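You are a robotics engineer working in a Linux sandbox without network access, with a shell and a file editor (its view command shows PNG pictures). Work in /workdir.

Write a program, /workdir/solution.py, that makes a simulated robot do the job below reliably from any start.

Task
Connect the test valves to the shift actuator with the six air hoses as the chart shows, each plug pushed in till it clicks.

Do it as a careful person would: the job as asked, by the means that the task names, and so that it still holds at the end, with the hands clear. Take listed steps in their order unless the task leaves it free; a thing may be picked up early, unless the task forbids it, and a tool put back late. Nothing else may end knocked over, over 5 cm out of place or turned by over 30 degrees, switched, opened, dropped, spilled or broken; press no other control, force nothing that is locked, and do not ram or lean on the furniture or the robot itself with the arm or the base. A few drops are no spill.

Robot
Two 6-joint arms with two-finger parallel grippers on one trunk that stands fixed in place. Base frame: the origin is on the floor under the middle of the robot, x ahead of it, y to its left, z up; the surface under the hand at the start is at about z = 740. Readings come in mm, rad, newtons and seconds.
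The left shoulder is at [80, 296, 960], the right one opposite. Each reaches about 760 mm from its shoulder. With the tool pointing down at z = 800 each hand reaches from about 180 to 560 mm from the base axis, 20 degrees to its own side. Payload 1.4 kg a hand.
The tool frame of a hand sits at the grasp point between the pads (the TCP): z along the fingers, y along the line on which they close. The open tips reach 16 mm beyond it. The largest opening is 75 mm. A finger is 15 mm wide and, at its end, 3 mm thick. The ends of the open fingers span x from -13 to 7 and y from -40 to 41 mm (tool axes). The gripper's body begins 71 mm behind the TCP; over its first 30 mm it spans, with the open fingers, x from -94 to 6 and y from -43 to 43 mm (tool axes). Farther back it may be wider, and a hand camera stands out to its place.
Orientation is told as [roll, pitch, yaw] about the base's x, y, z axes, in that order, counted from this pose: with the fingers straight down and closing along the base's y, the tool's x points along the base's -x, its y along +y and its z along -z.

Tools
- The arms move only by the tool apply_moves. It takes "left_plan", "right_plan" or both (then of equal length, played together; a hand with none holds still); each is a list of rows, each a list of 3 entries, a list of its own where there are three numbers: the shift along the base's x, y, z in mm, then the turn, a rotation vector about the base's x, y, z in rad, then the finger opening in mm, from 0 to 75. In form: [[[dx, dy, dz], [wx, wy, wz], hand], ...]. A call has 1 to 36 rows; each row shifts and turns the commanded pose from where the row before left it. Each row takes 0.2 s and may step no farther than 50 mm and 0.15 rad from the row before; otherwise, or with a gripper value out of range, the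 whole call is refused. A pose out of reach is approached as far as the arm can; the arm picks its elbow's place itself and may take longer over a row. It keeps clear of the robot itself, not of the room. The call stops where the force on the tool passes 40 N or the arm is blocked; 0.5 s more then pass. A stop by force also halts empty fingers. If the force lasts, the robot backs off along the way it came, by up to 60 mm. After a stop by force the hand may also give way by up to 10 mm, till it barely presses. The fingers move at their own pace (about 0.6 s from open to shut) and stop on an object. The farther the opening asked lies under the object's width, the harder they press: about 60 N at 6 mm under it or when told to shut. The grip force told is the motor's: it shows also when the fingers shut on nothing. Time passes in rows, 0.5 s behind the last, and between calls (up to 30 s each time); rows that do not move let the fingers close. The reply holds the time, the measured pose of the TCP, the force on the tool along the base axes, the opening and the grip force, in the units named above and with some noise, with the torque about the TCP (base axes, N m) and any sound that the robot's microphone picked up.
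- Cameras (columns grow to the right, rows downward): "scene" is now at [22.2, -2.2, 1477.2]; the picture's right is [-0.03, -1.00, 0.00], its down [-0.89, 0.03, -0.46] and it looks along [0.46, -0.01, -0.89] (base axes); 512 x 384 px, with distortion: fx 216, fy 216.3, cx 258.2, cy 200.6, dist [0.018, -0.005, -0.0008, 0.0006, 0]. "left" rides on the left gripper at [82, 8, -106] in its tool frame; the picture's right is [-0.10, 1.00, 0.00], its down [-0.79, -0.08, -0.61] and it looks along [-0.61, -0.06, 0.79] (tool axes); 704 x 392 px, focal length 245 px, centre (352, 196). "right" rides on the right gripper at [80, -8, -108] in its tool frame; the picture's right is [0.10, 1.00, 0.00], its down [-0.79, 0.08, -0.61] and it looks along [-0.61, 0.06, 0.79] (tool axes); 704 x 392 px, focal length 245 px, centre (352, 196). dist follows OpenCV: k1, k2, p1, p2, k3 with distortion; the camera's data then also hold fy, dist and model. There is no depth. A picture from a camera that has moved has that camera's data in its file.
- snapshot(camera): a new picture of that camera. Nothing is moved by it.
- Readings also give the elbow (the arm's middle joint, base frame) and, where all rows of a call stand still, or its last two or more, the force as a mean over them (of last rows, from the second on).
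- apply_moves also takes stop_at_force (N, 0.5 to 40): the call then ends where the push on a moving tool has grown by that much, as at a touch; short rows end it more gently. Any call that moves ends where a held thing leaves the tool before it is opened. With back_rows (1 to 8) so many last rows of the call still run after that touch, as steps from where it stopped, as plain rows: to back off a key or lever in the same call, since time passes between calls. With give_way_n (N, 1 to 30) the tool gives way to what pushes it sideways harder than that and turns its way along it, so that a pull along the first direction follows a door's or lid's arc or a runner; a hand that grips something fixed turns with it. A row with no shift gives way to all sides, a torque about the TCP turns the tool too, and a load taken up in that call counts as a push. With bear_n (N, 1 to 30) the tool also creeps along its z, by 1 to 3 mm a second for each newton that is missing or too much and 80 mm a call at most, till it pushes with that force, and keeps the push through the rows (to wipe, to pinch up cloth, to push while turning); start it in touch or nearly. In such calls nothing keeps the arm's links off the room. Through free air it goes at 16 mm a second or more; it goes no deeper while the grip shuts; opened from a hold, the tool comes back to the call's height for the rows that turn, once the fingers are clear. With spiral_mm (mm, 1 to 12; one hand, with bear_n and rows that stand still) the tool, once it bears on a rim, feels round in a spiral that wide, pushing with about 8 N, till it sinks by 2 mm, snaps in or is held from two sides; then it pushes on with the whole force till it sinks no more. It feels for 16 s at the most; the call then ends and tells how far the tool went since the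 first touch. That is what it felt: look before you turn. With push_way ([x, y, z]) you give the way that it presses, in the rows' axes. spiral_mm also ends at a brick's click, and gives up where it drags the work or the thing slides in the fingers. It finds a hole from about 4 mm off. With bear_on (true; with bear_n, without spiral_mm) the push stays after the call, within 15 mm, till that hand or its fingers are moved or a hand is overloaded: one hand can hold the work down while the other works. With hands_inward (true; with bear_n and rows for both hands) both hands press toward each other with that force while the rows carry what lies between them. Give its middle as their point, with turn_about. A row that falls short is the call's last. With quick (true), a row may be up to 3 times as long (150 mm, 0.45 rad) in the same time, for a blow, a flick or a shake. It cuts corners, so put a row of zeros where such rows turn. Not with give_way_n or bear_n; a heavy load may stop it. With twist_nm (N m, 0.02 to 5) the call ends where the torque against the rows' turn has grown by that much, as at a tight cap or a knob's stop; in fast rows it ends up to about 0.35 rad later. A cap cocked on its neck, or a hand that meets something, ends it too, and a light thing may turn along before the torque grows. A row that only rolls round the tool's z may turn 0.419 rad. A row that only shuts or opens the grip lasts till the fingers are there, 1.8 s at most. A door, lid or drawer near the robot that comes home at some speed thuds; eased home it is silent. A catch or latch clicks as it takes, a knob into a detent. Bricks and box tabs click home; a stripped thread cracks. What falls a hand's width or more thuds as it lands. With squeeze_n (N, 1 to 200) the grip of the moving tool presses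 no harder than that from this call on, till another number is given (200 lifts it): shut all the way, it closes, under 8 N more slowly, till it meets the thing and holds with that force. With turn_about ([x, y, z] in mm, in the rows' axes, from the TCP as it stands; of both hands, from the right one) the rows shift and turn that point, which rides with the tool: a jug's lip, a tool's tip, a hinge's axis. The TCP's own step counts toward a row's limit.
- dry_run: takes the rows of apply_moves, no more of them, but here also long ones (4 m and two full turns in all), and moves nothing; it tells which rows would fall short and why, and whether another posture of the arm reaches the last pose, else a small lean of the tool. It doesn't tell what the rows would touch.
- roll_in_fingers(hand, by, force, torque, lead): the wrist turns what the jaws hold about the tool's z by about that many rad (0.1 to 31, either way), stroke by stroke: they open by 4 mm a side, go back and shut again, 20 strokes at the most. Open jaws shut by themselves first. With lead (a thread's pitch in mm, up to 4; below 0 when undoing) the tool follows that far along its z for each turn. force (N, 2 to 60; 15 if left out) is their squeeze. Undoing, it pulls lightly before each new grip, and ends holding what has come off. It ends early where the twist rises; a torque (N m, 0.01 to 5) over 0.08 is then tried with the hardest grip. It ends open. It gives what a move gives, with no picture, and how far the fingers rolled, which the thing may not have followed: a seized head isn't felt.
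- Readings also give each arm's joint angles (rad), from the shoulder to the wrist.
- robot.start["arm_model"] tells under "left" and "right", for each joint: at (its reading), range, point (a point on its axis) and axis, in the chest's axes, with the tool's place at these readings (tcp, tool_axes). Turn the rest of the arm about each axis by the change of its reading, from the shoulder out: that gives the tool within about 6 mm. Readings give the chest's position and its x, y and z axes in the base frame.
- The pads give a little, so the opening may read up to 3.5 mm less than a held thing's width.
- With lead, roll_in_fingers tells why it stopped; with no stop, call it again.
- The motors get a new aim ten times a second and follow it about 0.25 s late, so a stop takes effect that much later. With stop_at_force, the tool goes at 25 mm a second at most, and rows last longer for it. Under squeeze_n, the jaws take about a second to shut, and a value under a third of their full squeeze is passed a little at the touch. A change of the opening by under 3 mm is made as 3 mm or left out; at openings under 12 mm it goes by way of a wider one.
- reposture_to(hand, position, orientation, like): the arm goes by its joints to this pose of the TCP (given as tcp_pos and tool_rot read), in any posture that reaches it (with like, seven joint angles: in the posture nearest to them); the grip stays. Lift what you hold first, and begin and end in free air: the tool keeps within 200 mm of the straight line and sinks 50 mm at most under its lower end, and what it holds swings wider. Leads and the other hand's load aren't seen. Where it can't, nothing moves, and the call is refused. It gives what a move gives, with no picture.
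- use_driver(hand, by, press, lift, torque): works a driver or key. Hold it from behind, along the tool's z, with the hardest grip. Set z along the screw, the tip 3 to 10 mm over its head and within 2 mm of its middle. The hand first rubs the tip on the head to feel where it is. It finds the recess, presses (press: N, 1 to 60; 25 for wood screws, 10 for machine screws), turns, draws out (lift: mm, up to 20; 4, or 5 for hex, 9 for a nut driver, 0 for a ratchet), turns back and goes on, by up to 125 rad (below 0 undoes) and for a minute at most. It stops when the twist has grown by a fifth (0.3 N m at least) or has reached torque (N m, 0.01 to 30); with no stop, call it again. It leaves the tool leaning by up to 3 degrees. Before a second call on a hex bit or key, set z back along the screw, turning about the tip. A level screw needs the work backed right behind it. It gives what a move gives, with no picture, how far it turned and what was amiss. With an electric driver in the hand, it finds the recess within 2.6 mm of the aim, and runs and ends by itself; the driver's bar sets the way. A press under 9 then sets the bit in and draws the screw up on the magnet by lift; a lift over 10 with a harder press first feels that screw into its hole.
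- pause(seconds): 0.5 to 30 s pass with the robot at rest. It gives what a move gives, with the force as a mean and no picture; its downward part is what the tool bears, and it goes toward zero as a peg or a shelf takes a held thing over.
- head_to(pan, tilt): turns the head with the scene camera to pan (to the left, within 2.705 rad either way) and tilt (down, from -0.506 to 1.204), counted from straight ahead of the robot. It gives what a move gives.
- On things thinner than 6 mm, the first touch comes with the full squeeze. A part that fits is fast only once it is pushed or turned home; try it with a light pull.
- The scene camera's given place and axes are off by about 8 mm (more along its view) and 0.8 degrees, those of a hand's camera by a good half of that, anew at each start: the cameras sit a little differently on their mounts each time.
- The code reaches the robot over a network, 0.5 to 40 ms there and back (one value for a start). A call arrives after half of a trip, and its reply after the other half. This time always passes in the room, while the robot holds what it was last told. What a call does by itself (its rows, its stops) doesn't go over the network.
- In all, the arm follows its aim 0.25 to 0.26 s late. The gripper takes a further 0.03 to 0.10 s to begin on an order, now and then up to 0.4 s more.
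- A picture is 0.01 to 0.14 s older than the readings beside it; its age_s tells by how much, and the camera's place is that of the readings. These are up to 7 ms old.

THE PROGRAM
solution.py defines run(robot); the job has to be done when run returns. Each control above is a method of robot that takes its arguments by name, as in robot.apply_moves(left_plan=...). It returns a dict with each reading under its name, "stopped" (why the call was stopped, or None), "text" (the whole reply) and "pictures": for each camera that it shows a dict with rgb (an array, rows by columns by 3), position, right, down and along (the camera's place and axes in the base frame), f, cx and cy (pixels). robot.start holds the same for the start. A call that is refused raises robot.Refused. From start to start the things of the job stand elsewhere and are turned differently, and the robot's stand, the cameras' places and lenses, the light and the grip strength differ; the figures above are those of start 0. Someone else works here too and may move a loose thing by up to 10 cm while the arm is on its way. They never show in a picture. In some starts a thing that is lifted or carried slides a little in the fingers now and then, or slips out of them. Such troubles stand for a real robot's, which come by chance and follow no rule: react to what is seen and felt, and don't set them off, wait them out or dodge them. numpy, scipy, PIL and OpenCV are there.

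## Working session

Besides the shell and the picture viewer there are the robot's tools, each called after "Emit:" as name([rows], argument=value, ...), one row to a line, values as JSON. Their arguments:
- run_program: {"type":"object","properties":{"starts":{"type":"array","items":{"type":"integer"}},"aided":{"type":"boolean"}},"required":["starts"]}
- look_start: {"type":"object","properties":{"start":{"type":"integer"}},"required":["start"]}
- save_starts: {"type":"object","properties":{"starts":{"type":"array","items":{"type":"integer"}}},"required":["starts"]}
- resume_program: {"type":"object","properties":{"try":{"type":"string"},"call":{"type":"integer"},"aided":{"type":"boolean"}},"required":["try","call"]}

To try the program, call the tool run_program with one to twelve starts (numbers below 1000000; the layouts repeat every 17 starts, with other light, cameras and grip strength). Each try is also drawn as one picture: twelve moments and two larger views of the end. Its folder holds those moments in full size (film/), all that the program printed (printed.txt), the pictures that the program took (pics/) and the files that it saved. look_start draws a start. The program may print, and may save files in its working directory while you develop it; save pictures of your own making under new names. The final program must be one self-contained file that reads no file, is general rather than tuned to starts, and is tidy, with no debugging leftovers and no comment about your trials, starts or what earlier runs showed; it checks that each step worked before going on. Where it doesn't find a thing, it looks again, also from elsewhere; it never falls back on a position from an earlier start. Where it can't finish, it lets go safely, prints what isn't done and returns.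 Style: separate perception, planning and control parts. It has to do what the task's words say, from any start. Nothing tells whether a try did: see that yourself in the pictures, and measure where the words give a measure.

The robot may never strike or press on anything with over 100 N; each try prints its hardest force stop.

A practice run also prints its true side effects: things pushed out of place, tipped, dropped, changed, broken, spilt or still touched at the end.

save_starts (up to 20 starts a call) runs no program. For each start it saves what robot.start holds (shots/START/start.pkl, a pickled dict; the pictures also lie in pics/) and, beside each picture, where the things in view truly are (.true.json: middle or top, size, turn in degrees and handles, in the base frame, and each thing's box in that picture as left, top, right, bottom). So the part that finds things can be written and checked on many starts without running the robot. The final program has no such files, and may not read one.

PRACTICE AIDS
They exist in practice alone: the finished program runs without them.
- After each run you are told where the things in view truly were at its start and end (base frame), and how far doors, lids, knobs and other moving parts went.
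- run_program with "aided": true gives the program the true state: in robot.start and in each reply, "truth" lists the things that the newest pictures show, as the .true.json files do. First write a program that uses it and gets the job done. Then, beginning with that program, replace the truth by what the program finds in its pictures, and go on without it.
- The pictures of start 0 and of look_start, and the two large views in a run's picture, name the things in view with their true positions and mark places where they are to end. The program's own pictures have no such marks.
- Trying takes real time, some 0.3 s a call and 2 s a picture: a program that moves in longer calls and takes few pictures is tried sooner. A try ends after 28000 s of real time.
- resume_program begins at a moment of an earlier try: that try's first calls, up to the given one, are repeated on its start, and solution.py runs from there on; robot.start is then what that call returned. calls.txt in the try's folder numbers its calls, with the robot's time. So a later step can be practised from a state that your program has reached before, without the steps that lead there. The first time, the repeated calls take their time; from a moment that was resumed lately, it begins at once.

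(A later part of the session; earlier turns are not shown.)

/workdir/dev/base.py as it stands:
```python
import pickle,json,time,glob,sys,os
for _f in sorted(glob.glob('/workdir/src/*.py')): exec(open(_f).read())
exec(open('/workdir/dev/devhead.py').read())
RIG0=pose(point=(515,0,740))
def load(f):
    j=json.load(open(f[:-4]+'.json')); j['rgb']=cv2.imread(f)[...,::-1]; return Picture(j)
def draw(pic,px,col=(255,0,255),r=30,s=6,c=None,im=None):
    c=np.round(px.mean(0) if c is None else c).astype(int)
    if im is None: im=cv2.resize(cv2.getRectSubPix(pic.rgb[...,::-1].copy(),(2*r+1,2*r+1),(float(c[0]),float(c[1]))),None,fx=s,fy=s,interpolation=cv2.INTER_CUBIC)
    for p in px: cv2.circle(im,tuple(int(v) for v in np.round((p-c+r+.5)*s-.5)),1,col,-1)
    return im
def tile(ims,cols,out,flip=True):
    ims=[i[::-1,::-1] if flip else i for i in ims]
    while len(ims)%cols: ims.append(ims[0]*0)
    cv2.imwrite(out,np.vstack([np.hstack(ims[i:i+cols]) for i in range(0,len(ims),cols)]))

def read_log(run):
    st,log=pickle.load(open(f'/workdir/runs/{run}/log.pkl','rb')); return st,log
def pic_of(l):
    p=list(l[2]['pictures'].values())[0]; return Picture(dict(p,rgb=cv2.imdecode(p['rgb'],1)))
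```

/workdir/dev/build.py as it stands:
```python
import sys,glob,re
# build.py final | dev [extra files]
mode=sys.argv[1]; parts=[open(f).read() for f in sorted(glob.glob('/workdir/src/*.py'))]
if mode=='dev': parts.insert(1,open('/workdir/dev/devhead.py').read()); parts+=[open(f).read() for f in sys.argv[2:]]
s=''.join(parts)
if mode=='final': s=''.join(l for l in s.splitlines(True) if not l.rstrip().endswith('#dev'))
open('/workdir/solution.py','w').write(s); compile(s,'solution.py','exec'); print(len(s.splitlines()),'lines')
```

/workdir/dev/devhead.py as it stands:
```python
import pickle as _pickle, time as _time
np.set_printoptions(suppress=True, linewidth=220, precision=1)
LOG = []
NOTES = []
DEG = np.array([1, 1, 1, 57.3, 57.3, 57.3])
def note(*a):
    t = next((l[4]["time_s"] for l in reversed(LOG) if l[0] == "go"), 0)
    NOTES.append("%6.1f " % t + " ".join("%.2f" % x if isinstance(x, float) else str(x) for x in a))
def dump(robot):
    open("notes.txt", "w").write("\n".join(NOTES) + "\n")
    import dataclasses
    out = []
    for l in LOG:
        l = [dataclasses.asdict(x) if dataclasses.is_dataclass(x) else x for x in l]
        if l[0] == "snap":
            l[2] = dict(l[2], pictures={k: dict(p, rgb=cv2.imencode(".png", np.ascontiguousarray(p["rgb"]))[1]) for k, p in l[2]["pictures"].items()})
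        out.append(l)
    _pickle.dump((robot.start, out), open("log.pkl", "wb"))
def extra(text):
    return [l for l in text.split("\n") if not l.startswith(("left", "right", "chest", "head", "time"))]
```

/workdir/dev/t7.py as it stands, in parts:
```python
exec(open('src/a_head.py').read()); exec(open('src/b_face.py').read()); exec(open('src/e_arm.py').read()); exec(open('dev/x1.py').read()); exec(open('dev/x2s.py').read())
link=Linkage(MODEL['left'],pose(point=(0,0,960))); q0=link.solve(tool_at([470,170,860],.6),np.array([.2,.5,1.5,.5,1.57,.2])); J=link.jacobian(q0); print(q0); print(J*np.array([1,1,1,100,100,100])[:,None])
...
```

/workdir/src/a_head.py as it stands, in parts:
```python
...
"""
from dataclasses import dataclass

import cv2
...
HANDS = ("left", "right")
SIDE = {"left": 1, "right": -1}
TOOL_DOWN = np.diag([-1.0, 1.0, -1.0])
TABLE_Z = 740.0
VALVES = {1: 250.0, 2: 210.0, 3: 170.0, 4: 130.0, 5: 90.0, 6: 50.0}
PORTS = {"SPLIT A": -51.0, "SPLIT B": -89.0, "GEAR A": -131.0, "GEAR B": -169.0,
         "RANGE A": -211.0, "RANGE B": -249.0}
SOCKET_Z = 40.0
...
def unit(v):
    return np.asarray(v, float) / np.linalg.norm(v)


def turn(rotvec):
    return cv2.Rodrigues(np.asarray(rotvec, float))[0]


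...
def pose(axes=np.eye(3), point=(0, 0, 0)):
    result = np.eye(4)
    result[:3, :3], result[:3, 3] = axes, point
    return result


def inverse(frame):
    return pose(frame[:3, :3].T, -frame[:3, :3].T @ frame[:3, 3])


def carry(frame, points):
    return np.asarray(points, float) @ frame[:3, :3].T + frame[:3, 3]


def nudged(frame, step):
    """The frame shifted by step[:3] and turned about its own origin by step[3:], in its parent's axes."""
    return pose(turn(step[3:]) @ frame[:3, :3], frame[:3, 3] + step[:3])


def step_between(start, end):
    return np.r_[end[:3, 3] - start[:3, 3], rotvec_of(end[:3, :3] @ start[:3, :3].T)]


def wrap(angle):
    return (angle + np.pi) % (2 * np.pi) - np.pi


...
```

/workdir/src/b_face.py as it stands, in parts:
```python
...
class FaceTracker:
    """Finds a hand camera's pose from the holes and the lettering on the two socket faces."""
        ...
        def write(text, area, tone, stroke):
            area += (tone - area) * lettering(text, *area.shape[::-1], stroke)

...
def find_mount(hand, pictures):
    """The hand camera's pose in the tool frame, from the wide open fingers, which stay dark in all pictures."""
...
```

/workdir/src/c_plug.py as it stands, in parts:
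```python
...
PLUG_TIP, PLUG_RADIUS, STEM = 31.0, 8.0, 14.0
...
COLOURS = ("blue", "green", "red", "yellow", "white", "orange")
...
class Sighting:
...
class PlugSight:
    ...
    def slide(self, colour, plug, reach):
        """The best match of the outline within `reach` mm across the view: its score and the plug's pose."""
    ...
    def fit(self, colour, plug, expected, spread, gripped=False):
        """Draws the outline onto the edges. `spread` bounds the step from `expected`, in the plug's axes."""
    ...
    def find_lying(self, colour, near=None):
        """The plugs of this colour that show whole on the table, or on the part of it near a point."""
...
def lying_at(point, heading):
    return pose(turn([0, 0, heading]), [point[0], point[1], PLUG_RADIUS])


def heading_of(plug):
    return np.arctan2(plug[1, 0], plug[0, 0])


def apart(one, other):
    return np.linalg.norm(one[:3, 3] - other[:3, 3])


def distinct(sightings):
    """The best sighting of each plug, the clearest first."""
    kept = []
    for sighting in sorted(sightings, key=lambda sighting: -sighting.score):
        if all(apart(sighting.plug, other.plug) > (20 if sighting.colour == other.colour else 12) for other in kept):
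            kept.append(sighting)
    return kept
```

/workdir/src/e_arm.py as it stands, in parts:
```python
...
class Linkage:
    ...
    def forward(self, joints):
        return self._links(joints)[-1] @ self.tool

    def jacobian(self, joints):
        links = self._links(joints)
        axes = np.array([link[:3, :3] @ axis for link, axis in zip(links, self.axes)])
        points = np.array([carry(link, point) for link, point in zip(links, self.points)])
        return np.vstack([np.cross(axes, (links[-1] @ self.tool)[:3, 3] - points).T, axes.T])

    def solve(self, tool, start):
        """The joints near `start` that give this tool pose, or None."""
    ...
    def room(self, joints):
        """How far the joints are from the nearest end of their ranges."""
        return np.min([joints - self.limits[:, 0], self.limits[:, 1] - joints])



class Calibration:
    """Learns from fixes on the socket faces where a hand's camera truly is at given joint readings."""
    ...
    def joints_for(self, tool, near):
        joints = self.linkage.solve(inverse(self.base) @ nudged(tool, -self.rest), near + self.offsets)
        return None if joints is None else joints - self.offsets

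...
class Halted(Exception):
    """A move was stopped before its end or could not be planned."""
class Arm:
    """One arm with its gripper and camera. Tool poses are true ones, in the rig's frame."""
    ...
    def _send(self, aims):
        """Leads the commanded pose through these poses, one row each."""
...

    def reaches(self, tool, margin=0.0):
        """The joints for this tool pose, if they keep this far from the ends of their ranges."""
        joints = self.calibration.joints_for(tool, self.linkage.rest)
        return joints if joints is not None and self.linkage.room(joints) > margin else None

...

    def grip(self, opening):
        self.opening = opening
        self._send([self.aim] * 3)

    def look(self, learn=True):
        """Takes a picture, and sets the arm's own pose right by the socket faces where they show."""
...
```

```bash
cd /workdir; python - <<'E'
s=open('src/a_head.py').read()
s=s.replace('''def wrap(angle):''','''def shifted(frame, x=0.0, y=0.0, z=0.0):
    return pose(frame[:3, :3], frame[:3, 3] + [x, y, z])


def tool_at(point, pitch, yaw=0.0):
    """A tool pose with the fingers raised forward from straight down by `pitch`."""
    return pose(turn([0, 0, yaw]) @ turn([0, -pitch, 0]) @ TOOL_DOWN, point)


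def wrap(angle):''')
s=s.replace("from dataclasses import dataclass\n","from collections import Counter\nfrom dataclasses import dataclass\nfrom functools import cache\n")
open('src/a_head.py','w').write(s)
s=open('src/e_arm.py').read()
old=s[s.index('    def reaches('):s.index('    def grip(')]
new='''    def reaches(self, tool, bend=0.6):
        """Whether the arm gets to this pose with room in its joints and its elbow bent this much."""
        joints = self.calibration.joints_for(tool, self.linkage.rest)
        return joints is not None and self.linkage.room(joints) > 0.08 and joints[2] > bend

    def _joints_for(self, tool, near):
        joints = self.calibration.joints_for(tool, near)
        if joints is None:
            raise Halted("a pose is out of reach")
        self.leaning = np.clip(self.leaning + (joints - near) / 0.0015, -1, 1)
        return joints

    def _friction(self):
        return self.leaning * np.where(self.leaning > 0, *self.lags)

    def move(self, *tools, pace=35.0, free=True):
        """Goes straight from pose to pose, `pace` mm a row, with the joints' friction made up for."""
        start, joints, started, aims = self.tool, self.joints, self.joints, []
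        for tool in tools:
            step = step_between(start, tool)
            count = int(max(np.linalg.norm(step[:3]) / pace, np.linalg.norm(step[3:]) / 0.12)) + 1
            for share in np.arange(1, count + 1) / count:
                joints = self._joints_for(nudged(start, share * step), joints)
                aims.append(self.linkage.forward(joints + self._friction()))
            start = tool
        self._send(aims + aims[-1:])
        if free:
            lag = joints + self._friction() - self.joints
            for way, sign in enumerate((1, -1)):
                seen = np.clip(sign * lag, 0.3 * self.FRICTION, 1.8 * self.FRICTION)
                self.lags[way] += 0.25 * (sign * (joints - started) > 0.01) * (self.leaning == sign) * (seen - self.lags[way])

    def press(self, tool, at, forces):
        """Aims so far beyond this pose that the point `at` pushes along x with one force after the other."""
        joints = self._joints_for(tool, self.joints)
        wrench = np.r_[1, 0, 0, np.cross(at - tool[:3, 3], [1, 0, 0])]
        give = self.linkage.jacobian(joints + self.calibration.offsets).T @ wrench / self.STIFFNESS
        self._send([self.linkage.forward(joints + self._friction() + force * give) for force in forces])

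'''
s=s.replace(old,new)
s=s.replace("limits[:, 1] - joints])\n\n\n\n","limits[:, 1] - joints])\n\n\n")
open('src/e_arm.py','w').write(s)
E
cat > src/d_plan.py <<'E'


# ======================================================================================
# Planning
# ======================================================================================

HOSE_LENGTH = 455.0
# Tool poses in a plug's frame. Only the first is fit for pushing a plug in; the others serve to turn one.
GRASPS = (tool_at((-10, 0, 13), 0.55), tool_at((-2, 0, 14), 0.0), tool_at((2, 0, 14), 0.0, np.pi))


def seated_at(socket, roll=0.0):
    return pose(turn([roll, 0, 0]), [STEM - PLUG_TIP, socket, SOCKET_Z])


def hose_course(one, other):
    """Points on the table along which a hose will lie whose plugs have these poses."""
    share = np.linspace(0, 1, 60)[:, None]
    weights = [(1 - share) ** 3, 3 * share * (1 - share) ** 2, 3 * share ** 2 * (1 - share), share ** 3]
    for bulge in range(20, 400, 20):
        corners = [*carry(one, [(-19, 0, 0), (-19 - bulge, 0, 0)]), *carry(other, [(-19 - bulge, 0, 0), (-19, 0, 0)])]
        course = sum(weight * corner[:2] for weight, corner in zip(weights, corners))
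        if np.linalg.norm(np.diff(course, axis=0), axis=1).sum() > HOSE_LENGTH:
            break
    return course


def cover(course, plug):
    """How likely a hose along this course lies in the way of the fingers at this plug."""
    return np.exp(-(np.linalg.norm(course - plug[:2, 3], axis=1).min() / 28) ** 2)


@dataclass
class Step:
    """One plug is taken up and brought to `target`: into a socket or, without one, to a better place."""
    sighting: Sighting
    hand: str
    grasp: np.ndarray
    target: np.ndarray
    socket: float | None


class Planner:
    """Chooses the order of the plugs so that few hoses come to lie across plugs that are still loose."""

    def __init__(self, chart, arms):
        self.chart, self.arms = chart, arms
        self.failures = Counter()

    def _picks(self, hand, plug, grasp):
        return all(self.arms[hand].reaches(shifted(plug @ grasp, z=height)) for height in (0, 50))

    def _seat(self, hand, socket):
        """The pose in which this hand seats a plug, leaning over as little as its reach needs, or None."""
        seats = (seated_at(socket, -SIDE[hand] * roll) for roll in (0.0, 0.15, 0.3))
        return next((seat for seat in seats if self.arms[hand].reaches(seat @ GRASPS[0], 0.95)), None)

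    def _direct(self, sighting, socket):
        for hand in sorted(HANDS, key=lambda hand: -SIDE[hand] * socket + 200 * self.failures[socket, hand]):
            seat = self._seat(hand, socket)
            if seat is not None and self._picks(hand, sighting.plug, GRASPS[0]):
                return Step(sighting, hand, GRASPS[0], seat, socket)
        return None

    def _courses(self, loose, seated):
        ends = {colour: [seated_at(y) for y in sockets if y in seated] + [s.plug for s in loose if s.colour == colour]
                for colour, sockets in self.chart.items()}
        return {colour: hose_course(*plugs) for colour, plugs in ends.items() if len(plugs) == 2}

    def free_spots(self, sighting, loose, seated):
        """Poses on the table for this plug, with the nearest and least crowded first."""
        courses = [course for colour, course in self._courses(loose, seated).items() if colour != sighting.colour]
        others = [other.plug for other in loose if other is not sighting]
        anchors = [seated_at(y) for y in self.chart[sighting.colour] if y in seated]

        def cost(spot):
            return (apart(spot, sighting.plug) / 150 + abs(heading_of(spot)) + 2 * sum(cover(c, spot) for c in courses)
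                    + 5 * sum(apart(spot, other) < 50 for other in others)
                    + 20 * sum(apart(spot, anchor) > 0.8 * HOSE_LENGTH for anchor in anchors))

        return sorted((lying_at((x, y), heading) for x in (-70, -100, -130) for y in range(-360, 361, 20)
                       for heading in (0, -0.8, 0.8)), key=cost)

    def _relay(self, sighting, socket, loose, seated):
        """A step that brings the plug to where it can be taken for its socket."""
        holds = [(hand, grasp) for grasp in GRASPS for hand in HANDS if self._picks(hand, sighting.plug, grasp)]
        for spot in self.free_spots(sighting, loose, seated)[:150] if holds else ():
            if self._direct(Sighting(sighting.colour, spot, 1.0), socket):
                for hand, grasp in holds:
                    if self._picks(hand, spot, grasp):
                        return Step(sighting, hand, grasp, spot, None)
        return None

    def _pairs(self, loose, seated):
        """Each loose plug with the socket that it is to go to: a hose's left plug goes to its valve."""
        pairs = []
        for colour, sockets in self.chart.items():
            plugs = sorted((s for s in loose if s.colour == colour), key=lambda s: -s.plug[1, 3])
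            free = [y for y in sockets if y not in seated]
            if len(plugs) == 1:
                free.sort(key=lambda y: abs(y - plugs[0].plug[1, 3]))
            pairs += zip(plugs, free)
        return pairs

    def _ranked(self, pairs, seated):
        """The pairs by the least trouble for the whole rest of the job if they are done next."""
        count = len(pairs)
        mates = [next((j for j in range(count) if j != i and pairs[j][0].colour == pairs[i][0].colour), None)
                 for i in range(count)]
        covers, drags = np.zeros((count, 2, count)), np.zeros(count)
        for i, (sighting, socket) in enumerate(pairs):
            far_end = seated_at(sum(self.chart[sighting.colour]) - socket)
            for mate_done, end in enumerate((far_end if mates[i] is None else pairs[mates[i]][0].plug, far_end)):
                course = hose_course(seated_at(socket), end)
                covers[i, mate_done] = [cover(course, other.plug) * (other.colour != sighting.colour) for other, _ in pairs]
            if mates[i] is not None:
                span = apart(seated_at(socket), pairs[mates[i]][0].plug) / HOSE_LENGTH
                crossed = (socket - pairs[mates[i]][0].plug[1, 3]) * socket < 0
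                drags[i] = 0.2 * span + 8 * max(span - 0.6, 0) + 0.5 * crossed

        def mate_done(i, done):
            return mates[i] is None or mates[i] in done

        def trouble(i, done):
            lying = sum(covers[j, 1, i] / (1 if mates[j] is None else 2) if mate_done(j, done) else covers[j, 0, i]
                        for j in done)
            return lying + drags[i] * (not mate_done(i, done)) + rest(done | {i})

        @cache
        def rest(done):
            return min((trouble(i, done) for i in range(count) if i not in done), default=0.0)

        def urgency(i):
            return trouble(i, frozenset()) + 0.7 * sum(self.failures[pairs[i][1], hand] for hand in HANDS)

        note("rank", [(pairs[i][0].colour, pairs[i][1], round(float(urgency(i)), 2)) for i in sorted(range(count), key=urgency)][:5])  #dev
        return [pairs[i] for i in sorted(range(count), key=urgency)]

    def next_step(self, loose, seated):
        for sighting, socket in self._ranked(self._pairs(loose, seated), seated):
            step = self._direct(sighting, socket) or self._relay(sighting, socket, loose, seated)
            if step:
                return step
        return None
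E
cat > src/f_hand.py <<'E'


class Hand(Arm):
    """An arm that handles plugs. `held` is the pose of the plug in its fingers, in the tool frame."""

    OPEN = 26.0
    CARRY_X, CARRY_Z = -80.0, 62.0

    def __init__(self, robot, hand, rig, tracker):
        super().__init__(robot, hand, rig, tracker)
        self.colour, self.held = None, None

    @property
    def plug(self):
        return self.tool @ self.held

    def park(self):
        self.move(tool_at((-130, 330 * SIDE[self.hand], 230), -0.2), pace=45)

    def calibrate(self):
        """Looks at the socket faces from several sides to learn where the hand truly is."""
        side, pictures = SIDE[self.hand], []
        for point, pitch, yaw in (((-115, 190, 190), 0.15, 0), ((-65, 250, 130), 0.6, -0.3), ((-65, 120, 120), 0.6, 0.1)):
            self.move(tool_at(np.multiply(point, (1, side, 1)), pitch, yaw * side))
            pictures.append(self.look().picture)
        mount = find_mount(self.hand, pictures)
        if mount is not None:
            self.calibration.rough_mount = mount
        self.look()

    def _find_again(self, sighting):
        """The plug's pose as seen from close above it."""
        hovers = (sighting.plug @ tool_at((-10, 0, 90), pitch) for pitch in (0.25, 0.55, 0.0))
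        self.move(next(filter(self.reaches, hovers), shifted(sighting.plug @ GRASPS[2], z=70)), pace=45)
        seen = self.look().find_lying(sighting.colour, sighting.plug[:3, 3])
        nearest = min(seen, key=lambda other: apart(other.plug, sighting.plug), default=None)
        if nearest is None or apart(nearest.plug, sighting.plug) > 20:
            raise Halted("the plug is no longer where it was")
        note("hover", nearest.score, step_between(sighting.plug, nearest.plug) * DEG, self.error(sighting.colour, nearest.plug))  #dev
        return nearest.plug

    def pick(self, sighting, grasp):
        colour, self.opening = sighting.colour, self.OPEN
        plug = self._find_again(sighting)
        for height in (35, 14):
            self.move(shifted(plug @ grasp, z=height))
            sight = self.look()
            score, plug = sight.fit(colour, sight.slide(colour, plug, 6)[1], plug, [8, 8, 1, 0.001, 0.02, 0.1])
            note("near", score, self.error(colour, plug), "tool", step_between(plug @ grasp, self.tool) * DEG)  #dev
            if score < 0.3:
                raise Halted("the plug is no longer where it was")
        self.move(plug @ grasp, pace=8, free=False)
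        note("down", step_between(plug @ grasp, self.tool) * DEG)  #dev
        self.grip(0)
        note("width", self.width)  #dev
        if not 13 < self.width < 16.5:
            raise Halted("the fingers did not close on the plug alone")
        self.colour, self.held = colour, self._centred(inverse(self.tool) @ plug)

    @staticmethod
    def _centred(held):
        """The pose that closed fingers give a plug: midway between them and square to their faces."""
        axis = unit(held[:3, 0] * [1, 0, 1])
        across = np.array([0, np.sign(held[1, 1]), 0])
        return pose(np.array([axis, across, np.cross(axis, across)]).T, held[:3, 3] * [1, 0, 1])

    def _watch(self, learn=True):
        """Looks how the plug sits in the fingers and returns where its tip is."""
        sight, expected = self.look(learn), self.plug
        score, plug = sight.fit(self.colour, sight.slide(self.colour, expected, 4)[1], expected,
                                [3, 1.5, 3, 0.001, 0.05, 0.03], gripped=True)
        self.held = inverse(self.tool) @ plug
        note("held", score, "tip", carry(plug, [31, 0, 0]), "axis", plug[1:3, 0] * 57.3, "grip", (inverse(plug) @ self.tool)[:3, 3], self.error(self.colour, plug), "F", self.force, self.width, extra(self.heard))  #dev
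        return carry(plug, [PLUG_TIP, 0, 0])

    def _holding(self, plug):
        """The tool pose that gives the held plug this pose, rolled as the fingers have it."""
        axis = self.held[:3, 0]
        across = unit([0, np.sign(self.held[1, 1]), 0] - axis * axis[1] * np.sign(self.held[1, 1]))
        return plug @ inverse(pose(np.array([axis, across, np.cross(axis, across)]).T, self.held[:3, 3]))

    def _carry_over(self, target):
        """Tool poses that lift the plug and take it, clear of the blocks, to above and behind `target`."""
        plug = self.plug
        lifted = shifted(plug, x=-8, z=max(self.CARRY_Z - plug[2, 3], 0))
        drawn = shifted(lifted, x=min(self.CARRY_X - lifted[0, 3], 0))
        over = pose(target[:3, :3], [min(target[0, 3], self.CARRY_X), target[1, 3], self.CARRY_Z])
        return [self._holding(way) for way in (lifted, drawn, over)]

    def lay_down(self, spot):
        self.move(*self._carry_over(spot), self._holding(shifted(spot, z=12)), pace=25)
        self.move(self._holding(shifted(spot, z=1.5)), pace=8, free=False)
        self.let_go()

    def let_go(self):
        self.grip(self.OPEN + 2)
        self.held = None
        self.move(shifted(self.tool, x=-15, z=50), free=False)

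    def _enter(self, seat, offset):
        """Sets the tip to the hole and pushes lightly; tells whether the stem has gone in."""
        for depth in (-10, -5):
            self.move(self._holding(shifted(seat, depth - STEM, offset[0], offset[1] + 1.5)), pace=8)
            self._watch()
        self.move(self._holding(shifted(seat, 6 - STEM, offset[0], offset[1] + 0.5)), pace=5, free=False)
        self._watch(False)
        self.press(self._holding(shifted(seat, -3)), carry(seat, [PLUG_TIP - STEM, 0, 0]), (3, 6, 8, 8))
        return self._watch(False)[0] > 4

    def _push_home(self, seat):
        """Pushes harder and harder till the plug clicks."""
        for force in (20, 24, 28):
            ramp = [*np.arange(12, force, 5), force, force, force, force / 2, 0]
            try:
                self.press(self._holding(shifted(seat, -2)), carry(seat, [PLUG_TIP - STEM, 0, 0]), ramp)
            except Halted:
                pass
            clicked = "snap" in self.heard
            note("push", force)  #dev
            if self._watch(False)[0] > 10 and clicked:
                return True
        return False

    def plug_in(self, seat):
        self.move(*self._carry_over(seat), self._holding(shifted(seat, -25 - STEM, 0, 8)), pace=25)
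        self._watch()
        for offset in ((0, 0), (0, 0), (1.2, 0), (-1.2, 0), (0, -1.5), (0, 1.5)):
            if self._enter(seat, offset) and self._push_home(seat):
                return self.let_go()
        raise Halted("the plug did not go in")

    def error(self, colour, plug):  #dev
        true = true_plugs(self.truth, colour)  #dev
        return step_between(min(true, key=lambda t: apart(t, plug)), plug) * DEG if true else None  #dev
E
cat > src/g_job.py <<'E'


class Job:
    """The whole task: look, plan one step, do it, and look again."""

    def __init__(self, robot):
        self.robot, self.seated = robot, set()
        rig, tracker = pose(point=(515, 0, TABLE_Z)), FaceTracker()
        self.hands = {hand: Hand(robot, hand, rig, tracker) for hand in HANDS}
        self.chart = {colour: (VALVES[i + 1], PORTS[port]) for i, (colour, port) in
                      enumerate(zip(COLOURS, ("SPLIT A", "GEAR A", "SPLIT B", "RANGE A", "RANGE B", "GEAR B")))}
        self.planner = Planner(self.chart, self.hands)

    def prepare(self):
        self.hands["right"].park()
        for hand in self.hands.values():
            hand.calibrate()
            hand.park()

    def loose_plugs(self):
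        """The plugs on the table, the clearest ones of each colour that are not yet in a socket."""
        sightings = []
        for hand in self.hands.values():
            sight = hand.look()
            eye = sight.camera[:3, 3]
            seats = [seated_at(y)[:3, 3] for y in self.seated]
            shadows = [lying_at(eye + (seat - eye) * (eye[2] - PLUG_RADIUS) / (eye[2] - seat[2]), 0) for seat in seats]
            sightings += [sighting for colour in COLOURS for sighting in sight.find_lying(colour)
                          if all(apart(sighting.plug, shadow) > 15 for shadow in shadows)]
        sightings = distinct(sightings)
        note("loose", [(s.colour, s.plug[:2, 3].round().tolist(), round(heading_of(s.plug) * 57.3), round(float(s.score), 2)) for s in sightings])  #dev
        return [sighting for colour, sockets in self.chart.items()
                for sighting in [s for s in sightings if s.colour == colour][:len(set(sockets) - self.seated)]]

    def work(self):
        for _ in range(20):
            if len(self.seated) == 2 * len(self.chart):
                break
            loose = self.loose_plugs()
            self.robot.snapshot(camera="scene")  #dev
            step = self.planner.next_step(loose, self.seated)
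            if step is None:
                break
            hand = self.hands[step.hand]
            note("STEP", step.hand, step.sighting.colour, step.sighting.plug[:2, 3], step.socket, step.target[:2, 3])  #dev
            try:
                hand.pick(step.sighting, step.grasp)
                if step.socket is None:
                    hand.lay_down(step.target)
                else:
                    hand.plug_in(step.target)
                    self.seated.add(step.socket)
            except Halted as trouble:
                note("TROUBLE", trouble)  #dev
                self.planner.failures[step.socket, step.hand] += 1
                if hand.held is not None and hand.width > 10:
                    hand.lay_down(self.planner.free_spots(Sighting(hand.colour, hand.plug, 1), loose, self.seated)[0])
                else:
                    hand.let_go()
            hand.park()
        self.robot.snapshot(camera="scene")  #dev
        print(len(self.seated), "seated", dict(self.planner.failures))  #dev


def run(robot):
    job = Job(robot)
    try:
        job.prepare()
        job.work()
    finally:
        dump(robot)  #dev
E
cat >> dev/devhead.py <<'E'
def true_plugs(truth,col): return [pose(turn([0,0,np.radians(t['yaw']+90)])@turn([0,np.radians(90-t['tilt']),0]),np.array(t['centre'])-[515,0,740])@pose(point=(-10,0,0)) for t in truth or () if t['name']==col+' hose plug']
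E
python - <<'E'
s=open('/workdir/dev/devhead.py').read()
s=s.replace('if not l.startswith(("left", "right", "chest", "head", "time"))','if not l.startswith(("left", "right", "chest", "head", "time", "stops so"))')
open('/workdir/dev/devhead.py','w').write(s)
E
python dev/build.py dev
```

```text
1076 lines
```

Emit:
run_program(starts=[0,2], aided=true)

```text
start 0: the program ran to its end; ended at 712 s after 638 calls; force stops 3, the hardest at 40 N; side effects: none; picture: runs/014_start0/film.png
truly, at the start (base frame, mm): blue air hose middle [344.0, 191.0, 743.0]; blue hose plug middle [475.0, 220.0, 748.0], turned -95.0 degrees; blue hose plug middle [468.0, 140.0, 748.0], turned -95.0 degrees; green air hose middle [303.0, -62.0, 744.0]; green hose plug middle [430.0, -28.0, 748.0], turned -95.0 degrees; green hose plug middle [429.0, -108.0, 748.0], turned -92.0 degrees; red air hose middle [388.0, 360.0, 743.0]; red hose plug middle [506.0, 423.0, 748.0], turned -79.0 degrees; red hose plug middle [521.0, 344.0, 748.0], turned -79.0 degrees; yellow air hose middle [332.0, -168.0, 743.0]; yellow hose plug middle [464.0, -149.0, 748.0], turned -99.0 degrees; yellow hose plug middle [451.0, -228.0, 748.0], turned -99.0 degrees; white air hose middle [327.0, 12.0, 744.0]; white hose plug middle [435.0, 89.0, 748.0], turned -71.0 degrees; white hose plug middle [460.0, 12.0, 748.0], turned -77.0 degrees; orange air hose middle [251.0, -400.0, 743.0]
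truly, at the end (base frame, mm): blue air hose middle [352.0, 213.0, 750.0]; blue hose plug middle [508.0, 250.0, 780.0], turned -90.0 degrees; blue hose plug middle [433.0, 119.0, 748.0], turned -99.0 degrees; green air hose middle [329.0, 35.0, 744.0]; green hose plug middle [451.0, 102.0, 748.0], turned -90.0 degrees; green hose plug middle [429.0, -101.0, 748.0], turned -140.0 degrees; red air hose middle [373.0, 168.0, 754.0]; red hose plug middle [479.0, 200.0, 748.0], turned 118.0 degrees; red hose plug middle [507.0, 169.0, 780.0], turned 91.0 degrees; yellow air hose middle [334.0, -167.0, 743.0]; yellow hose plug middle [464.0, -149.0, 748.0], turned -99.0 degrees; yellow hose plug middle [457.0, -221.0, 748.0], turned -97.0 degrees; white air hose middle [320.0, 5.0, 744.0]; white hose plug middle [415.0, 64.0, 748.0], turned -80.0 degrees; white hose plug middle [461.0, 34.0, 748.0], turned -67.0 degrees; orange air hose middle [255.0, -402.0, 743.0]
2 seated {(250.0, 'left'): 2, (-131.0, 'right'): 2, (90.0, 'left'): 1, (-211.0, 'right'): 3, (170.0, 'left'): 1, (-169.0, 'right'): 2, (90.0, 'right'): 1, (-51.0, 'left'): 1, (210.0, 'left'): 2, (-51.0, 'right'): 2, (-89.0, 'left'): 1}

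start 2: the program crashed; ended at 918 s after 843 calls; force stops 1, the hardest at 40 N; side effects: air red hose a is still touched; picture: runs/014_start2/film.png
truly, at the start (base frame, mm): blue air hose middle [301.0, 136.0, 744.0]; blue hose plug middle [421.0, 216.0, 748.0], turned -70.0 degrees; blue hose plug middle [420.0, 137.0, 748.0], turned -70.0 degrees; green air hose middle [287.0, -45.0, 744.0]; green hose plug middle [420.0, -29.0, 748.0], turned -98.0 degrees; green hose plug middle [406.0, -103.0, 748.0], turned -101.0 degrees; red air hose middle [341.0, 315.0, 743.0]; red hose plug middle [469.0, 355.0, 748.0], turned -90.0 degrees; red hose plug middle [469.0, 275.0, 748.0], turned -90.0 degrees; yellow air hose middle [348.0, -102.0, 743.0]; yellow hose plug middle [477.0, -67.0, 748.0], turned -93.0 degrees; yellow hose plug middle [474.0, -147.0, 748.0], turned -93.0 degrees; white air hose middle [307.0, 48.0, 744.0]; white hose plug middle [429.0, 91.0, 748.0], turned -86.0 degrees; white hose plug middle [440.0, 15.0, 748.0], turned -90.0 degrees; orange air hose middle [275.0, -233.0, 743.0]
truly, at the end (base frame, mm): blue air hose middle [366.0, -52.0, 746.0]; blue hose plug middle [420.0, 122.0, 748.0], turned -14.0 degrees; blue hose plug middle [460.0, -68.0, 748.0], turned -90.0 degrees; green air hose middle [352.0, -119.0, 751.0]; green hose plug middle [426.0, -25.0, 748.0], turned -74.0 degrees; green hose plug middle [508.0, -131.0, 780.0], turned -90.0 degrees; red air hose middle [368.0, 19.0, 768.0]; red hose plug middle [494.0, -83.0, 771.0], turned -90.0 degrees; red hose plug middle [419.0, 179.0, 748.0], turned 112.0 degrees; yellow air hose middle [341.0, -43.0, 744.0]; yellow hose plug middle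 [403.0, 132.0, 748.0], turned -34.0 degrees; yellow hose plug middle [480.0, -141.0, 748.0], turned -95.0 degrees; white air hose middle [370.0, -122.0, 756.0]; white hose plug middle [441.0, 36.0, 748.0], turned -59.0 degrees; white hose plug middle [508.0, -249.0, 780.0], turned -90.0 degrees; orange air hose middle [411.0, -57.0, 763.0]
Traceback (most recent call last):
  File "solution.py", line 1056, in work
    hand.plug_in(step.target)
    ~~~~~~~~~~~~^^^^^^^^^^^^^
  File "solution.py", line 1001, in plug_in
    raise Halted("the plug did not go in")
<run_path>.Halted: the plug did not go in

During handling of the above exception, another exception occurred:

Traceback (most recent call last):
  File "solution.py", line 1074, in run
    job.work()
    ~~~~~~~~^^
  File "solution.py", line 1062, in work
    hand.lay_down(self.planner.free_spots(Sighting(hand.colour, hand.plug, 1), loose, self.seated)[0])
    ~~~~~~~~~~~~~^^^^^^^^^^^^^^^^^^^^^^^^^^^^^^^^^^^^^^^^^^^^^^^^^^^^^^^^^^^^^^^^^^^^^^^^^^^^^^^^^^^^^
  File "solution.py", line 962, in lay_down
    self.move(*self._carry_over(spot), self._holding(shifted(spot, z=12)), pace=25)
    ~~~~~~~~~^^^^^^^^^^^^^^^^^^^^^^^^^^^^^^^^^^^^^^^^^^^^^^^^^^^^^^^^^^^^^^^^^^^^^^
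  File "solution.py", line 836, in move
    joints = self._joints_for(nudged(start, share * step), joints)
  File "solution.py", line 822, in _joints_for
    raise Halted("a pose is out of reach")
<run_path>.Halted: a pose is out of reach
```

```bash
cd /workdir; grep -v " look " runs/014_start0/notes.txt | cut -c1-250 | head -70
```

```text
  20.3 loose [('green', [-94.0, -27.0], -5, 0.83), ('orange', [-191.0, -299.0], 35, 0.82), ('red', [-3.0, 342.0], 12, 0.82), ('blue', [-56.0, 141.0], -4, 0.79), ('green', [-96.0, -108.0], -2, 0.79), ('white', [-64.0, 10.0], 14, 0.78), ('orange', [-14
  20.3 rank [('blue', 250.0, 1.45), ('green', -131.0, 1.45), ('white', 90.0, 1.49), ('yellow', -211.0, 1.67), ('blue', -51.0, 1.79)]
  20.3 STEP left blue [-49.2 220.6] 250.00 [-17. 250.]
  26.6 hover 0.916105 [-0.7  0.1  0.8  0.   0.8  0.8] [ 0.1 -0.2  0.3  0.   0.7  0. ]
  28.7 near 0.82501996 [-2.4  0.2  2.1  0.2  2.9 -0.3] tool [ 1.  -4.1 24.4 -0.6 -2.9  0.4]
  30.0 near 0.8204772 [-0.3 -0.1  0.4  0.2  2.2  0.7] tool [-2.9 -2.7  6.6  0.1 -0.1 -0.6]
  31.3 down [ 1.4 -4.  -2.8 -0.2 -0.9 -0.3]
  32.6 width 15.00
  35.0 held 0.8370638 tip [-23.  240.8  42.1] axis [-0.2  2.1] grip [-7.5  0.1 10.1] [-1.   0.9  0.6 -0.5  1.9 -0.2] F [-3.2 -0.2  1.6] 15.00 []
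  36.8 held 0.8371905 tip [-10.2 242.4  37.2] axis [-0.4  1.5] grip [-6.8 -0.   9.8] [-2.2  0.6  0.9 -0.2  1.5 -0.4] F [-3.6  0.4  0.9] 15.00 []
  38.2 held 0.8359875 tip [ -3.5 242.3  37.6] axis [-0.6  1.8] grip [-6.5 -0.1  9.7] [-3.5  0.6  1.4 -0.1  2.2 -0.6] F [-2.8  0.2  1.1] 15.00 []
  39.9 held 0.8422191 tip [ -1.7 241.8  29.7] axis [-0.7 -0.6] grip [-7.7  0.  10.1] [-1.7  1.   1.2 -0.1  1.6  0.3] F [-5.8 -0.6  1.7] 15.00 []
  41.4 held 0.84331983 tip [ -1.5 241.6  29. ] axis [-1.1 -1.2] grip [-7.4  0.  10. ] [-1.5  1.   0.8 -0.3  2.2 -0.1] F [-16.4   0.1   4. ] 15.00 []
  43.2 held 0.8381337 tip [ -7.2 246.8  38.5] axis [0.2 1.8] grip [-6.1 -0.1  9.4] [-3.2  0.7  1.2  0.   2.2  0.2] F [ 3.3 -0.2 -2.4] 15.00 []
  44.7 held 0.80392814 tip [ -4.8 245.8  39.1] axis [0.2 1.8] grip [-6.5 -0.2  9.6] [-3.8  0.7  1.8 -0.1  2.2  0.2] F [-4.1  0.6  0.7] 15.00 []
  46.4 held 0.8444189 tip [ -1.  244.2  29.2] axis [-0.3 -0.5] grip [-7.7 -0.  10.1] [-1.   0.4  0.6  0.   1.5 -0.3] F [-5.   0.3  1.4] 15.00 []
  48.0 held 0.8446034 tip [ -0.7 243.8  29.2] axis [-1.1 -1. ] grip [-7.7  0.  10.1] [-0.7  0.3  0.9 -0.1  2.  -0.1] F [-14.3  -0.3   0.8] 15.00 []
  49.8 held 0.8442478 tip [ -6.3 248.6  39.9] axis [0.9 1.8] grip [-6.4 -0.1  9.6] [-2.3  0.3  0.6 -0.3  2.2 -0.1] F [ 3.6 -0.6 -1.4] 15.00 []
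  51.1 held 0.8347558 tip [ -3.4 247.5  38.6] axis [0.5 1.3] grip [-6.3 -0.1  9.6] [-2.4  0.4  0.4 -0.2  1.7 -0.5] F [-4.1  0.2  0.7] 15.00 []
  52.8 held 0.84063876 tip [ -1.  245.1  29.9] axis [-0.5 -0.6] grip [-7.6  0.1 10.2] [-1.   0.4  0.5  0.   1.6 -0.5] F [-5.5 -0.3  1.5] 15.00 []
  54.3 held 0.84108293 tip [ -0.9 245.   29.5] axis [-0.8 -1.1] grip [-7.5  0.  10.1] [-0.9  0.3  0.3  0.1  2.1  0.2] F [-13.9   0.3   3.4] 15.00 []
  55.9 held 0.8358224 tip [ -5.7 247.8  40.9] axis [1.  2.2] grip [-6.4 -0.1  9.6] [-2.7  0.5  0.4 -0.6  1.8 -0. ] F [ 3.   0.8 -1.8] 15.00 []
  57.1 held 0.83800757 tip [ -4.2 246.9  37.8] axis [0.5 1.3] grip [-6.5 -0.1  9.7] [-2.2  0.6  0.7 -0.4  1.7  0.5] F [-3.8  1.   1.4] 15.00 []
  58.8 held 0.8354592 tip [ -1.3 246.1  30.8] axis [-0.1 -0.5] grip [-7.3  0.  10. ] [-1.3  0.2  0.3 -0.   1.5 -0.1] F [-5.2  0.7  1. ] 15.00 []
  60.4 held 0.84548104 tip [ -0.8 245.8  29.6] axis [-0.6 -1. ] grip [-7.6  0.1 10.2] [-0.8  0.1  0.3  0.2  2.  -0.6] F [-15.6   0.3   2.4] 15.00 []
  62.0 held 0.8462161 tip [ -6.2 246.3  38.7] axis [0.8 1.8] grip [-6.2 -0.1  9.5] [-2.2  1.   1.4 -1.   2.1 -0.3] F [ 4.5 -0.7 -1. ] 15.00 []
  63.4 held 0.7937264 tip [ -3.4 246.4  38.5] axis [0.4 1.8] grip [-6.6 -0.1  9.8] [-2.4  1.3  1.1 -0.4  1.2  0.3] F [-3.3 -0.2 -0.4] 15.00 []
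  65.1 held 0.83909845 tip [ -1.  245.4  28.7] axis [-0.7 -0.5] grip [-7.5  0.  10.1] [-1.   0.6  0.2  0.   1.5  0.3] F [-6.4  0.7  1.6] 15.00 []
  66.7 held 0.84277254 tip [ -0.8 245.3  29.4] axis [-0.8 -1. ] grip [-7.6  0.  10.2] [-0.8  0.6  0.1  0.1  2.   0.2] F [-12.9   0.4  -1. ] 15.00 []
  68.5 held 0.8403621 tip [-11.8 249.1  40.1] axis [0.9 1.1] grip [-6.  -0.1  9.4] [-2.8  0.8  1.  -0.4  1.9 -0.1] F [ 4.  -0.2 -2.3] 15.00 []
  69.8 held 0.8332801 tip [ -2.9 247.6  40.7] axis [0.3 1.5] grip [-6.8 -0.1  9.8] [-1.9  0.6  0.4 -0.2  1.5 -0.7] F [-3.6  0.   1.4] 15.00 []
  71.4 held 0.84383816 tip [ -1.9 245.8  33.3] axis [-0.2 -0.3] grip [-6.8 -0.1  9.8] [-1.9  0.9  0.8 -0.2  2.3 -0.2] F [-5.8  0.3  1. ] 15.00 []
  73.0 held 0.8434116 tip [ -0.9 245.6  30. ] axis [-0.4 -1.1] grip [-7.5  0.  10.1] [-0.9  0.8  0.8  0.   2.1 -0.4] F [-15.9   0.8   3.7] 15.00 []
  73.0 TROUBLE the plug did not go in
  82.6 loose [('red', [-31.0, 420.0], 11, 0.87), ('blue', [-69.0, 141.0], -4, 0.79), ('green', [-96.0, -108.0], -2, 0.79), ('green', [-106.0, -28.0], -5, 0.77), ('orange', [-191.0, -299.0], 35, 0.76), ('orange', [-145.0, -364.0], 35, 0.73), ('white',
  82.6 rank [('green', -131.0, 1.98), ('white', 90.0, 2.05), ('yellow', -211.0, 2.17), ('red', 170.0, 2.28), ('orange', -169.0, 2.5)]
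  82.6 STEP right green [ -95.5 -107.7] -131.00 [ -17. -131.]
  89.0 hover 0.8708084 [-0.5  0.2  0.2  0.   0.5  0.4] [-0.1  0.1 -0.7  0.   0.5  0.8]
  91.0 near 0.8098494 [-1.8  0.1 -0.2  0.   1.4  0.5] tool [-16.6   3.9  23.    0.3  -6.8   0.1]
  92.2 near 0.7716041 [-1.2  0.1 -0.9 -0.   0.3 -0.1] tool [-23.6  -1.7  -5.5  -1.6  -3.2   0.8]
  94.2 down [-24.   -1.2  -6.1  -2.3  -5.    0.8]
  95.5 width 1.30
  95.5 TROUBLE the fingers did not close on the plug alone
 100.6 loose [('green', [-94.0, -27.0], -6, 0.84), ('orange', [-191.0, -299.0], 35, 0.83), ('red', [-18.0, 421.0], 11, 0.82), ('green', [-94.0, -99.0], 2, 0.82), ('blue', [-56.0, 141.0], -6, 0.79), ('orange', [-144.0, -364.0], 35, 0.77), ('white', [-
 100.6 rank [('white', 90.0, 2.07), ('yellow', -211.0, 2.14), ('green', 210.0, 2.35), ('red', 170.0, 2.37), ('orange', -169.0, 2.56)]
 100.6 STEP left white [-88.3  85. ] 90.00 [-17.  90.]
 107.6 hover 0.9466405 [-0.7  0.4  0.9 -0.1  0.4 -1.2] [ 0.5 -0.3  0.3 -0.2  0.6  0.2]
 109.7 near 0.87520504 [-1.5 -1.1  1.8 -0.9  2.7  0.3] tool [ 3.4 -5.3 29.8  0.6 -3.3  0.2]
 111.1 near 0.6714317 [-1.7 -1.   1.9 -1.1  3.1  0.2] tool [ 2.3 -7.9  9.4  1.  -1.9 -0.1]
 112.6 down [ 2.3 -6.8 -3.6  0.6 -1.6 -0.4]
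 114.0 width 14.70
 116.5 held 0.10260192 tip [-21.5  81.8  44.9] axis [-1.9  2.5] grip [-11.   -0.3  10. ] [-1.4 -0.2  0.2 -0.   1.5 -1.9] F [-3.9  1.7  0.5] 14.70 []
 118.2 held 0.13283649 tip [-7.7 84.  40.1] axis [0.3 1.7] grip [-11.3  -0.3  10.1] [-0.7  0.2  0.7 -0.5  1.3 -1.7] F [-3.8  1.6  1.6] 14.70 []
 119.5 held 0.1330356 tip [-3.1 83.1 40. ] axis [-0.2  1.4] grip [-11.6  -0.3  10.3] [-0.1 -0.6  0.8 -0.6  1.6 -1.2] F [-4.6  1.7  0.5] 14.70 []
 121.2 held 0.10781298 tip [-0.5 81.2 34.8] axis [-1.3 -0.4] grip [-11.5  -0.3  10.3] [-0.5 -0.1  0.2 -0.2  1.4 -1.3] F [-5.   0.8  1.3] 14.70 []
 122.8 held 0.09803287 tip [-1.3 83.1 34. ] axis [-3.7  1.2] grip [-9.9 -3.5 12.4] [-1.2  3.1 -1.5  0.2 -0.2 -3.7] F [-17.1   2.2   2.9] 14.70 []
 124.5 held 0.10010459 tip [-3.5 87.5 38.6] axis [-2.4  8.7] grip [-9.7 -4.  18. ] [ 0.8  2.6 -4.8  0.3 -6.7 -6.4] F [ 3.8 -0.8 -1.6] 14.70 []
 126.2 held 0.24443065 tip [-8.8 79.1 48.4] axis [-2.  -0.7] grip [-6.1 -2.9 10.5] [-3.9  1.4  1.8 -1.1 -5.3 -8.9] F [-4.9  2.3  0.6] 14.70 []
 128.1 held 0.19647817 tip [-2.2 79.8 32.4] axis [-1.5 -1.7] grip [-7.9 -3.2 11.1] [-2.3  0.9  1.3 -0.4 -4.3 -9.4] F [-6.8  0.3  0.8] 14.70 []
 130.3 TROUBLE stopped in row 5 (left hand): the arm was blocked; the commanded pose is now the measured one
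 139.0 loose [('red', [-18.0, 422.0], 11, 0.86), ('green', [-94.0, -26.0], -8, 0.82), ('green', [-94.0, -99.0], 3, 0.81), ('orange', [-190.0, -299.0], 35, 0.8), ('blue', [-56.0, 141.0], -5, 0.79), ('white', [-63.0, 10.0], 17, 0.79), ('orange', [-144.
 139.0 rank [('yellow', -211.0, 2.18), ('green', 210.0, 2.37), ('red', 170.0, 2.42), ('orange', -169.0, 2.61), ('white', 90.0, 2.79)]
 139.0 STEP right yellow [ -72.4 -226. ] -211.00 [ -17. -211.]
 144.9 hover 0.86499447 [-0.4 -0.   0.2  0.1  0.4  0. ] [ 1.1  0.4 -0.3  0.1  0.6  0.5]
 146.9 near 0.6205926 [-1.6  0.6  0.5  0.4  2.6  0.5] tool [-21.    3.3  11.   -1.2  -6.5  -0.3]
 148.2 near 0.6337396 [-1.1  0.4  0.2  0.6  3.6  1.7] tool [-23.8   3.5  -4.6  -1.8  -5.9  -1.2]
 150.1 down [-22.    3.7  -7.3  -0.8  -5.6   0. ]
 151.4 width 2.20
 151.4 TROUBLE the fingers did not close on the plug alone
 156.6 loose [('red', [-10.0, 426.0], 13, 0.86), ('green', [-94.0, -99.0], 3, 0.83), ('green', [-78.0, -22.0], -9, 0.81), ('orange', [-191.0, -299.0], 35, 0.81), ('orange', [-144.0, -364.0], 35, 0.78), ('blue', [-43.0, 144.0], -5, 0.75), ('yellow', [
```

```bash
cd /workdir; cat > dev/t21.py <<'E'
exec(open('/workdir/dev/base.py').read())
st,log=read_log(sys.argv[1]); np.set_printoptions(precision=3)
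class R: start=st
A={h:Arm(R,h,RIG0,None) for h in HANDS}
for i,l in enumerate(log[int(sys.argv[2]):int(sys.argv[3])]):
    if l[0]=='go':
        a=A[l[1]]; j=a.linkage.solve(l[2],l[3]); print(i,l[1],l[4]['time_s'],l[3],'lag',None if j is None else (j-l[3]),extra(l[4]['text']))
E
python dev/t21.py 014_start0 0 40
```

```text
0 right 1.4 [-0.112  0.482  1.318  1.512  1.588 -0.122] lag [ 0.044  0.124 -0.168  0.099 -0.014  0.059] []
1 left 3.0 [0.296 0.372 1.579 1.055 1.612 0.295] lag [ 0.008  0.016 -0.018 -0.012  0.014  0.009] []
3 left 5.5 [ 0.097  0.186  2.152  0.225  1.431 -0.144] lag [-0.005 -0.02   0.01  -0.016 -0.015 -0.013] []
5 left 7.7 [0.514 0.39  1.922 0.334 1.871 0.531] lag [-0.     0.02  -0.015  0.017  0.017  0.021] []
8 left 10.8 [-0.078  0.538  1.246  1.494  1.558 -0.039] lag [-0.017  0.056 -0.084  0.1    0.011 -0.042] []
9 right 12.6 [0.282 0.248 1.716 0.996 1.623 0.266] lag [ 0.023  0.094 -0.13   0.047  0.003  0.04 ] []
11 right 14.7 [ 0.035  0.233  2.13   0.284  1.433 -0.174] lag [ 0.047  0.097 -0.108  0.041  0.012  0.026] []
13 right 17.0 [0.476 0.397 1.938 0.367 1.896 0.509] lag [ 0.008  0.119 -0.182  0.119  0.     0.033] []
16 right 20.3 [-0.072  0.53   1.281  1.508  1.596 -0.023] lag [-0.001  0.22  -0.349  0.272 -0.002 -0.024] []
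19 left 26.6 [0.209 0.544 1.757 0.564 1.577 0.139] lag [-0.018  0.019 -0.035  0.045  0.008 -0.009] []
21 left 28.7 [ 0.21   0.455  2.161 -0.041  1.606  0.13 ] lag [-0.02  -0.039 -0.015  0.047  0.003 -0.026] []
23 left 30.0 [ 0.21   0.524  2.145 -0.053  1.605  0.128] lag [-0.02   0.003 -0.042  0.079 -0.019 -0.027] []
25 left 31.3 [ 0.211  0.559  2.145 -0.103  1.607  0.134] lag [-0.019  0.012 -0.028  0.024 -0.015 -0.005] []
26 left 32.6 [ 0.211  0.564  2.143 -0.118  1.604  0.138] lag [-0.019  0.007 -0.026  0.038 -0.012 -0.009] []
27 left 35.0 [ 0.153  0.422  2.231 -0.123  1.621  0.149] lag [-0.027  0.002 -0.045  0.057 -0.017 -0.03 ] []
29 left 36.8 [ 0.142  0.479  2.16  -0.097  1.613  0.134] lag [-0.028  0.009 -0.045  0.086 -0.016 -0.024] []
31 left 38.2 [ 0.14   0.497  2.13  -0.089  1.615  0.131] lag [-0.03   0.007 -0.046  0.091 -0.023 -0.025] []
33 left 39.9 [ 0.138  0.531  2.081 -0.033  1.609  0.131] lag [-0.032  0.009 -0.053  0.056 -0.017 -0.026] []
35 left 41.4 [ 0.134  0.537  2.066 -0.022  1.603  0.129] lag [-0.032 -0.004 -0.098 -0.134  0.004 -0.024] []
37 left 43.2 [ 0.135  0.478  2.153 -0.097  1.624  0.136] lag [-0.023 -0.035 -0.019  0.052 -0.    -0.007] []
39 left 44.7 [ 0.135  0.489  2.134 -0.083  1.618  0.136] lag [-0.024  0.012 -0.051  0.085 -0.02  -0.027] []
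```

```bash
cd /workdir; cat > dev/held.py <<'E'
# in-hand pictures of a run, one or two per pick
exec(open('/workdir/dev/base.py').read())
ims=[]; H=[]
for run in sys.argv[1:]:
    st,log=read_log(run); n=0
    for i,l in enumerate(log):
        if l[0]=='go':
            w=l[4][l[1]+'_gripper_width']; hand=l[1]
            if not 13<w<17: n=0
        elif 13<w<17 and l[1]==hand:
            n+=1
            if n in(1,3):
                p=pic_of(l); ims.append(cv2.resize(p.rgb[110:230,292:412,::-1],None,fx=1.6,fy=1.6,interpolation=cv2.INTER_CUBIC))
tile(ims[:48],8,'v/m.png')
E
python dev/held.py 014_start0 014_start2
```

```text
(no output)
```

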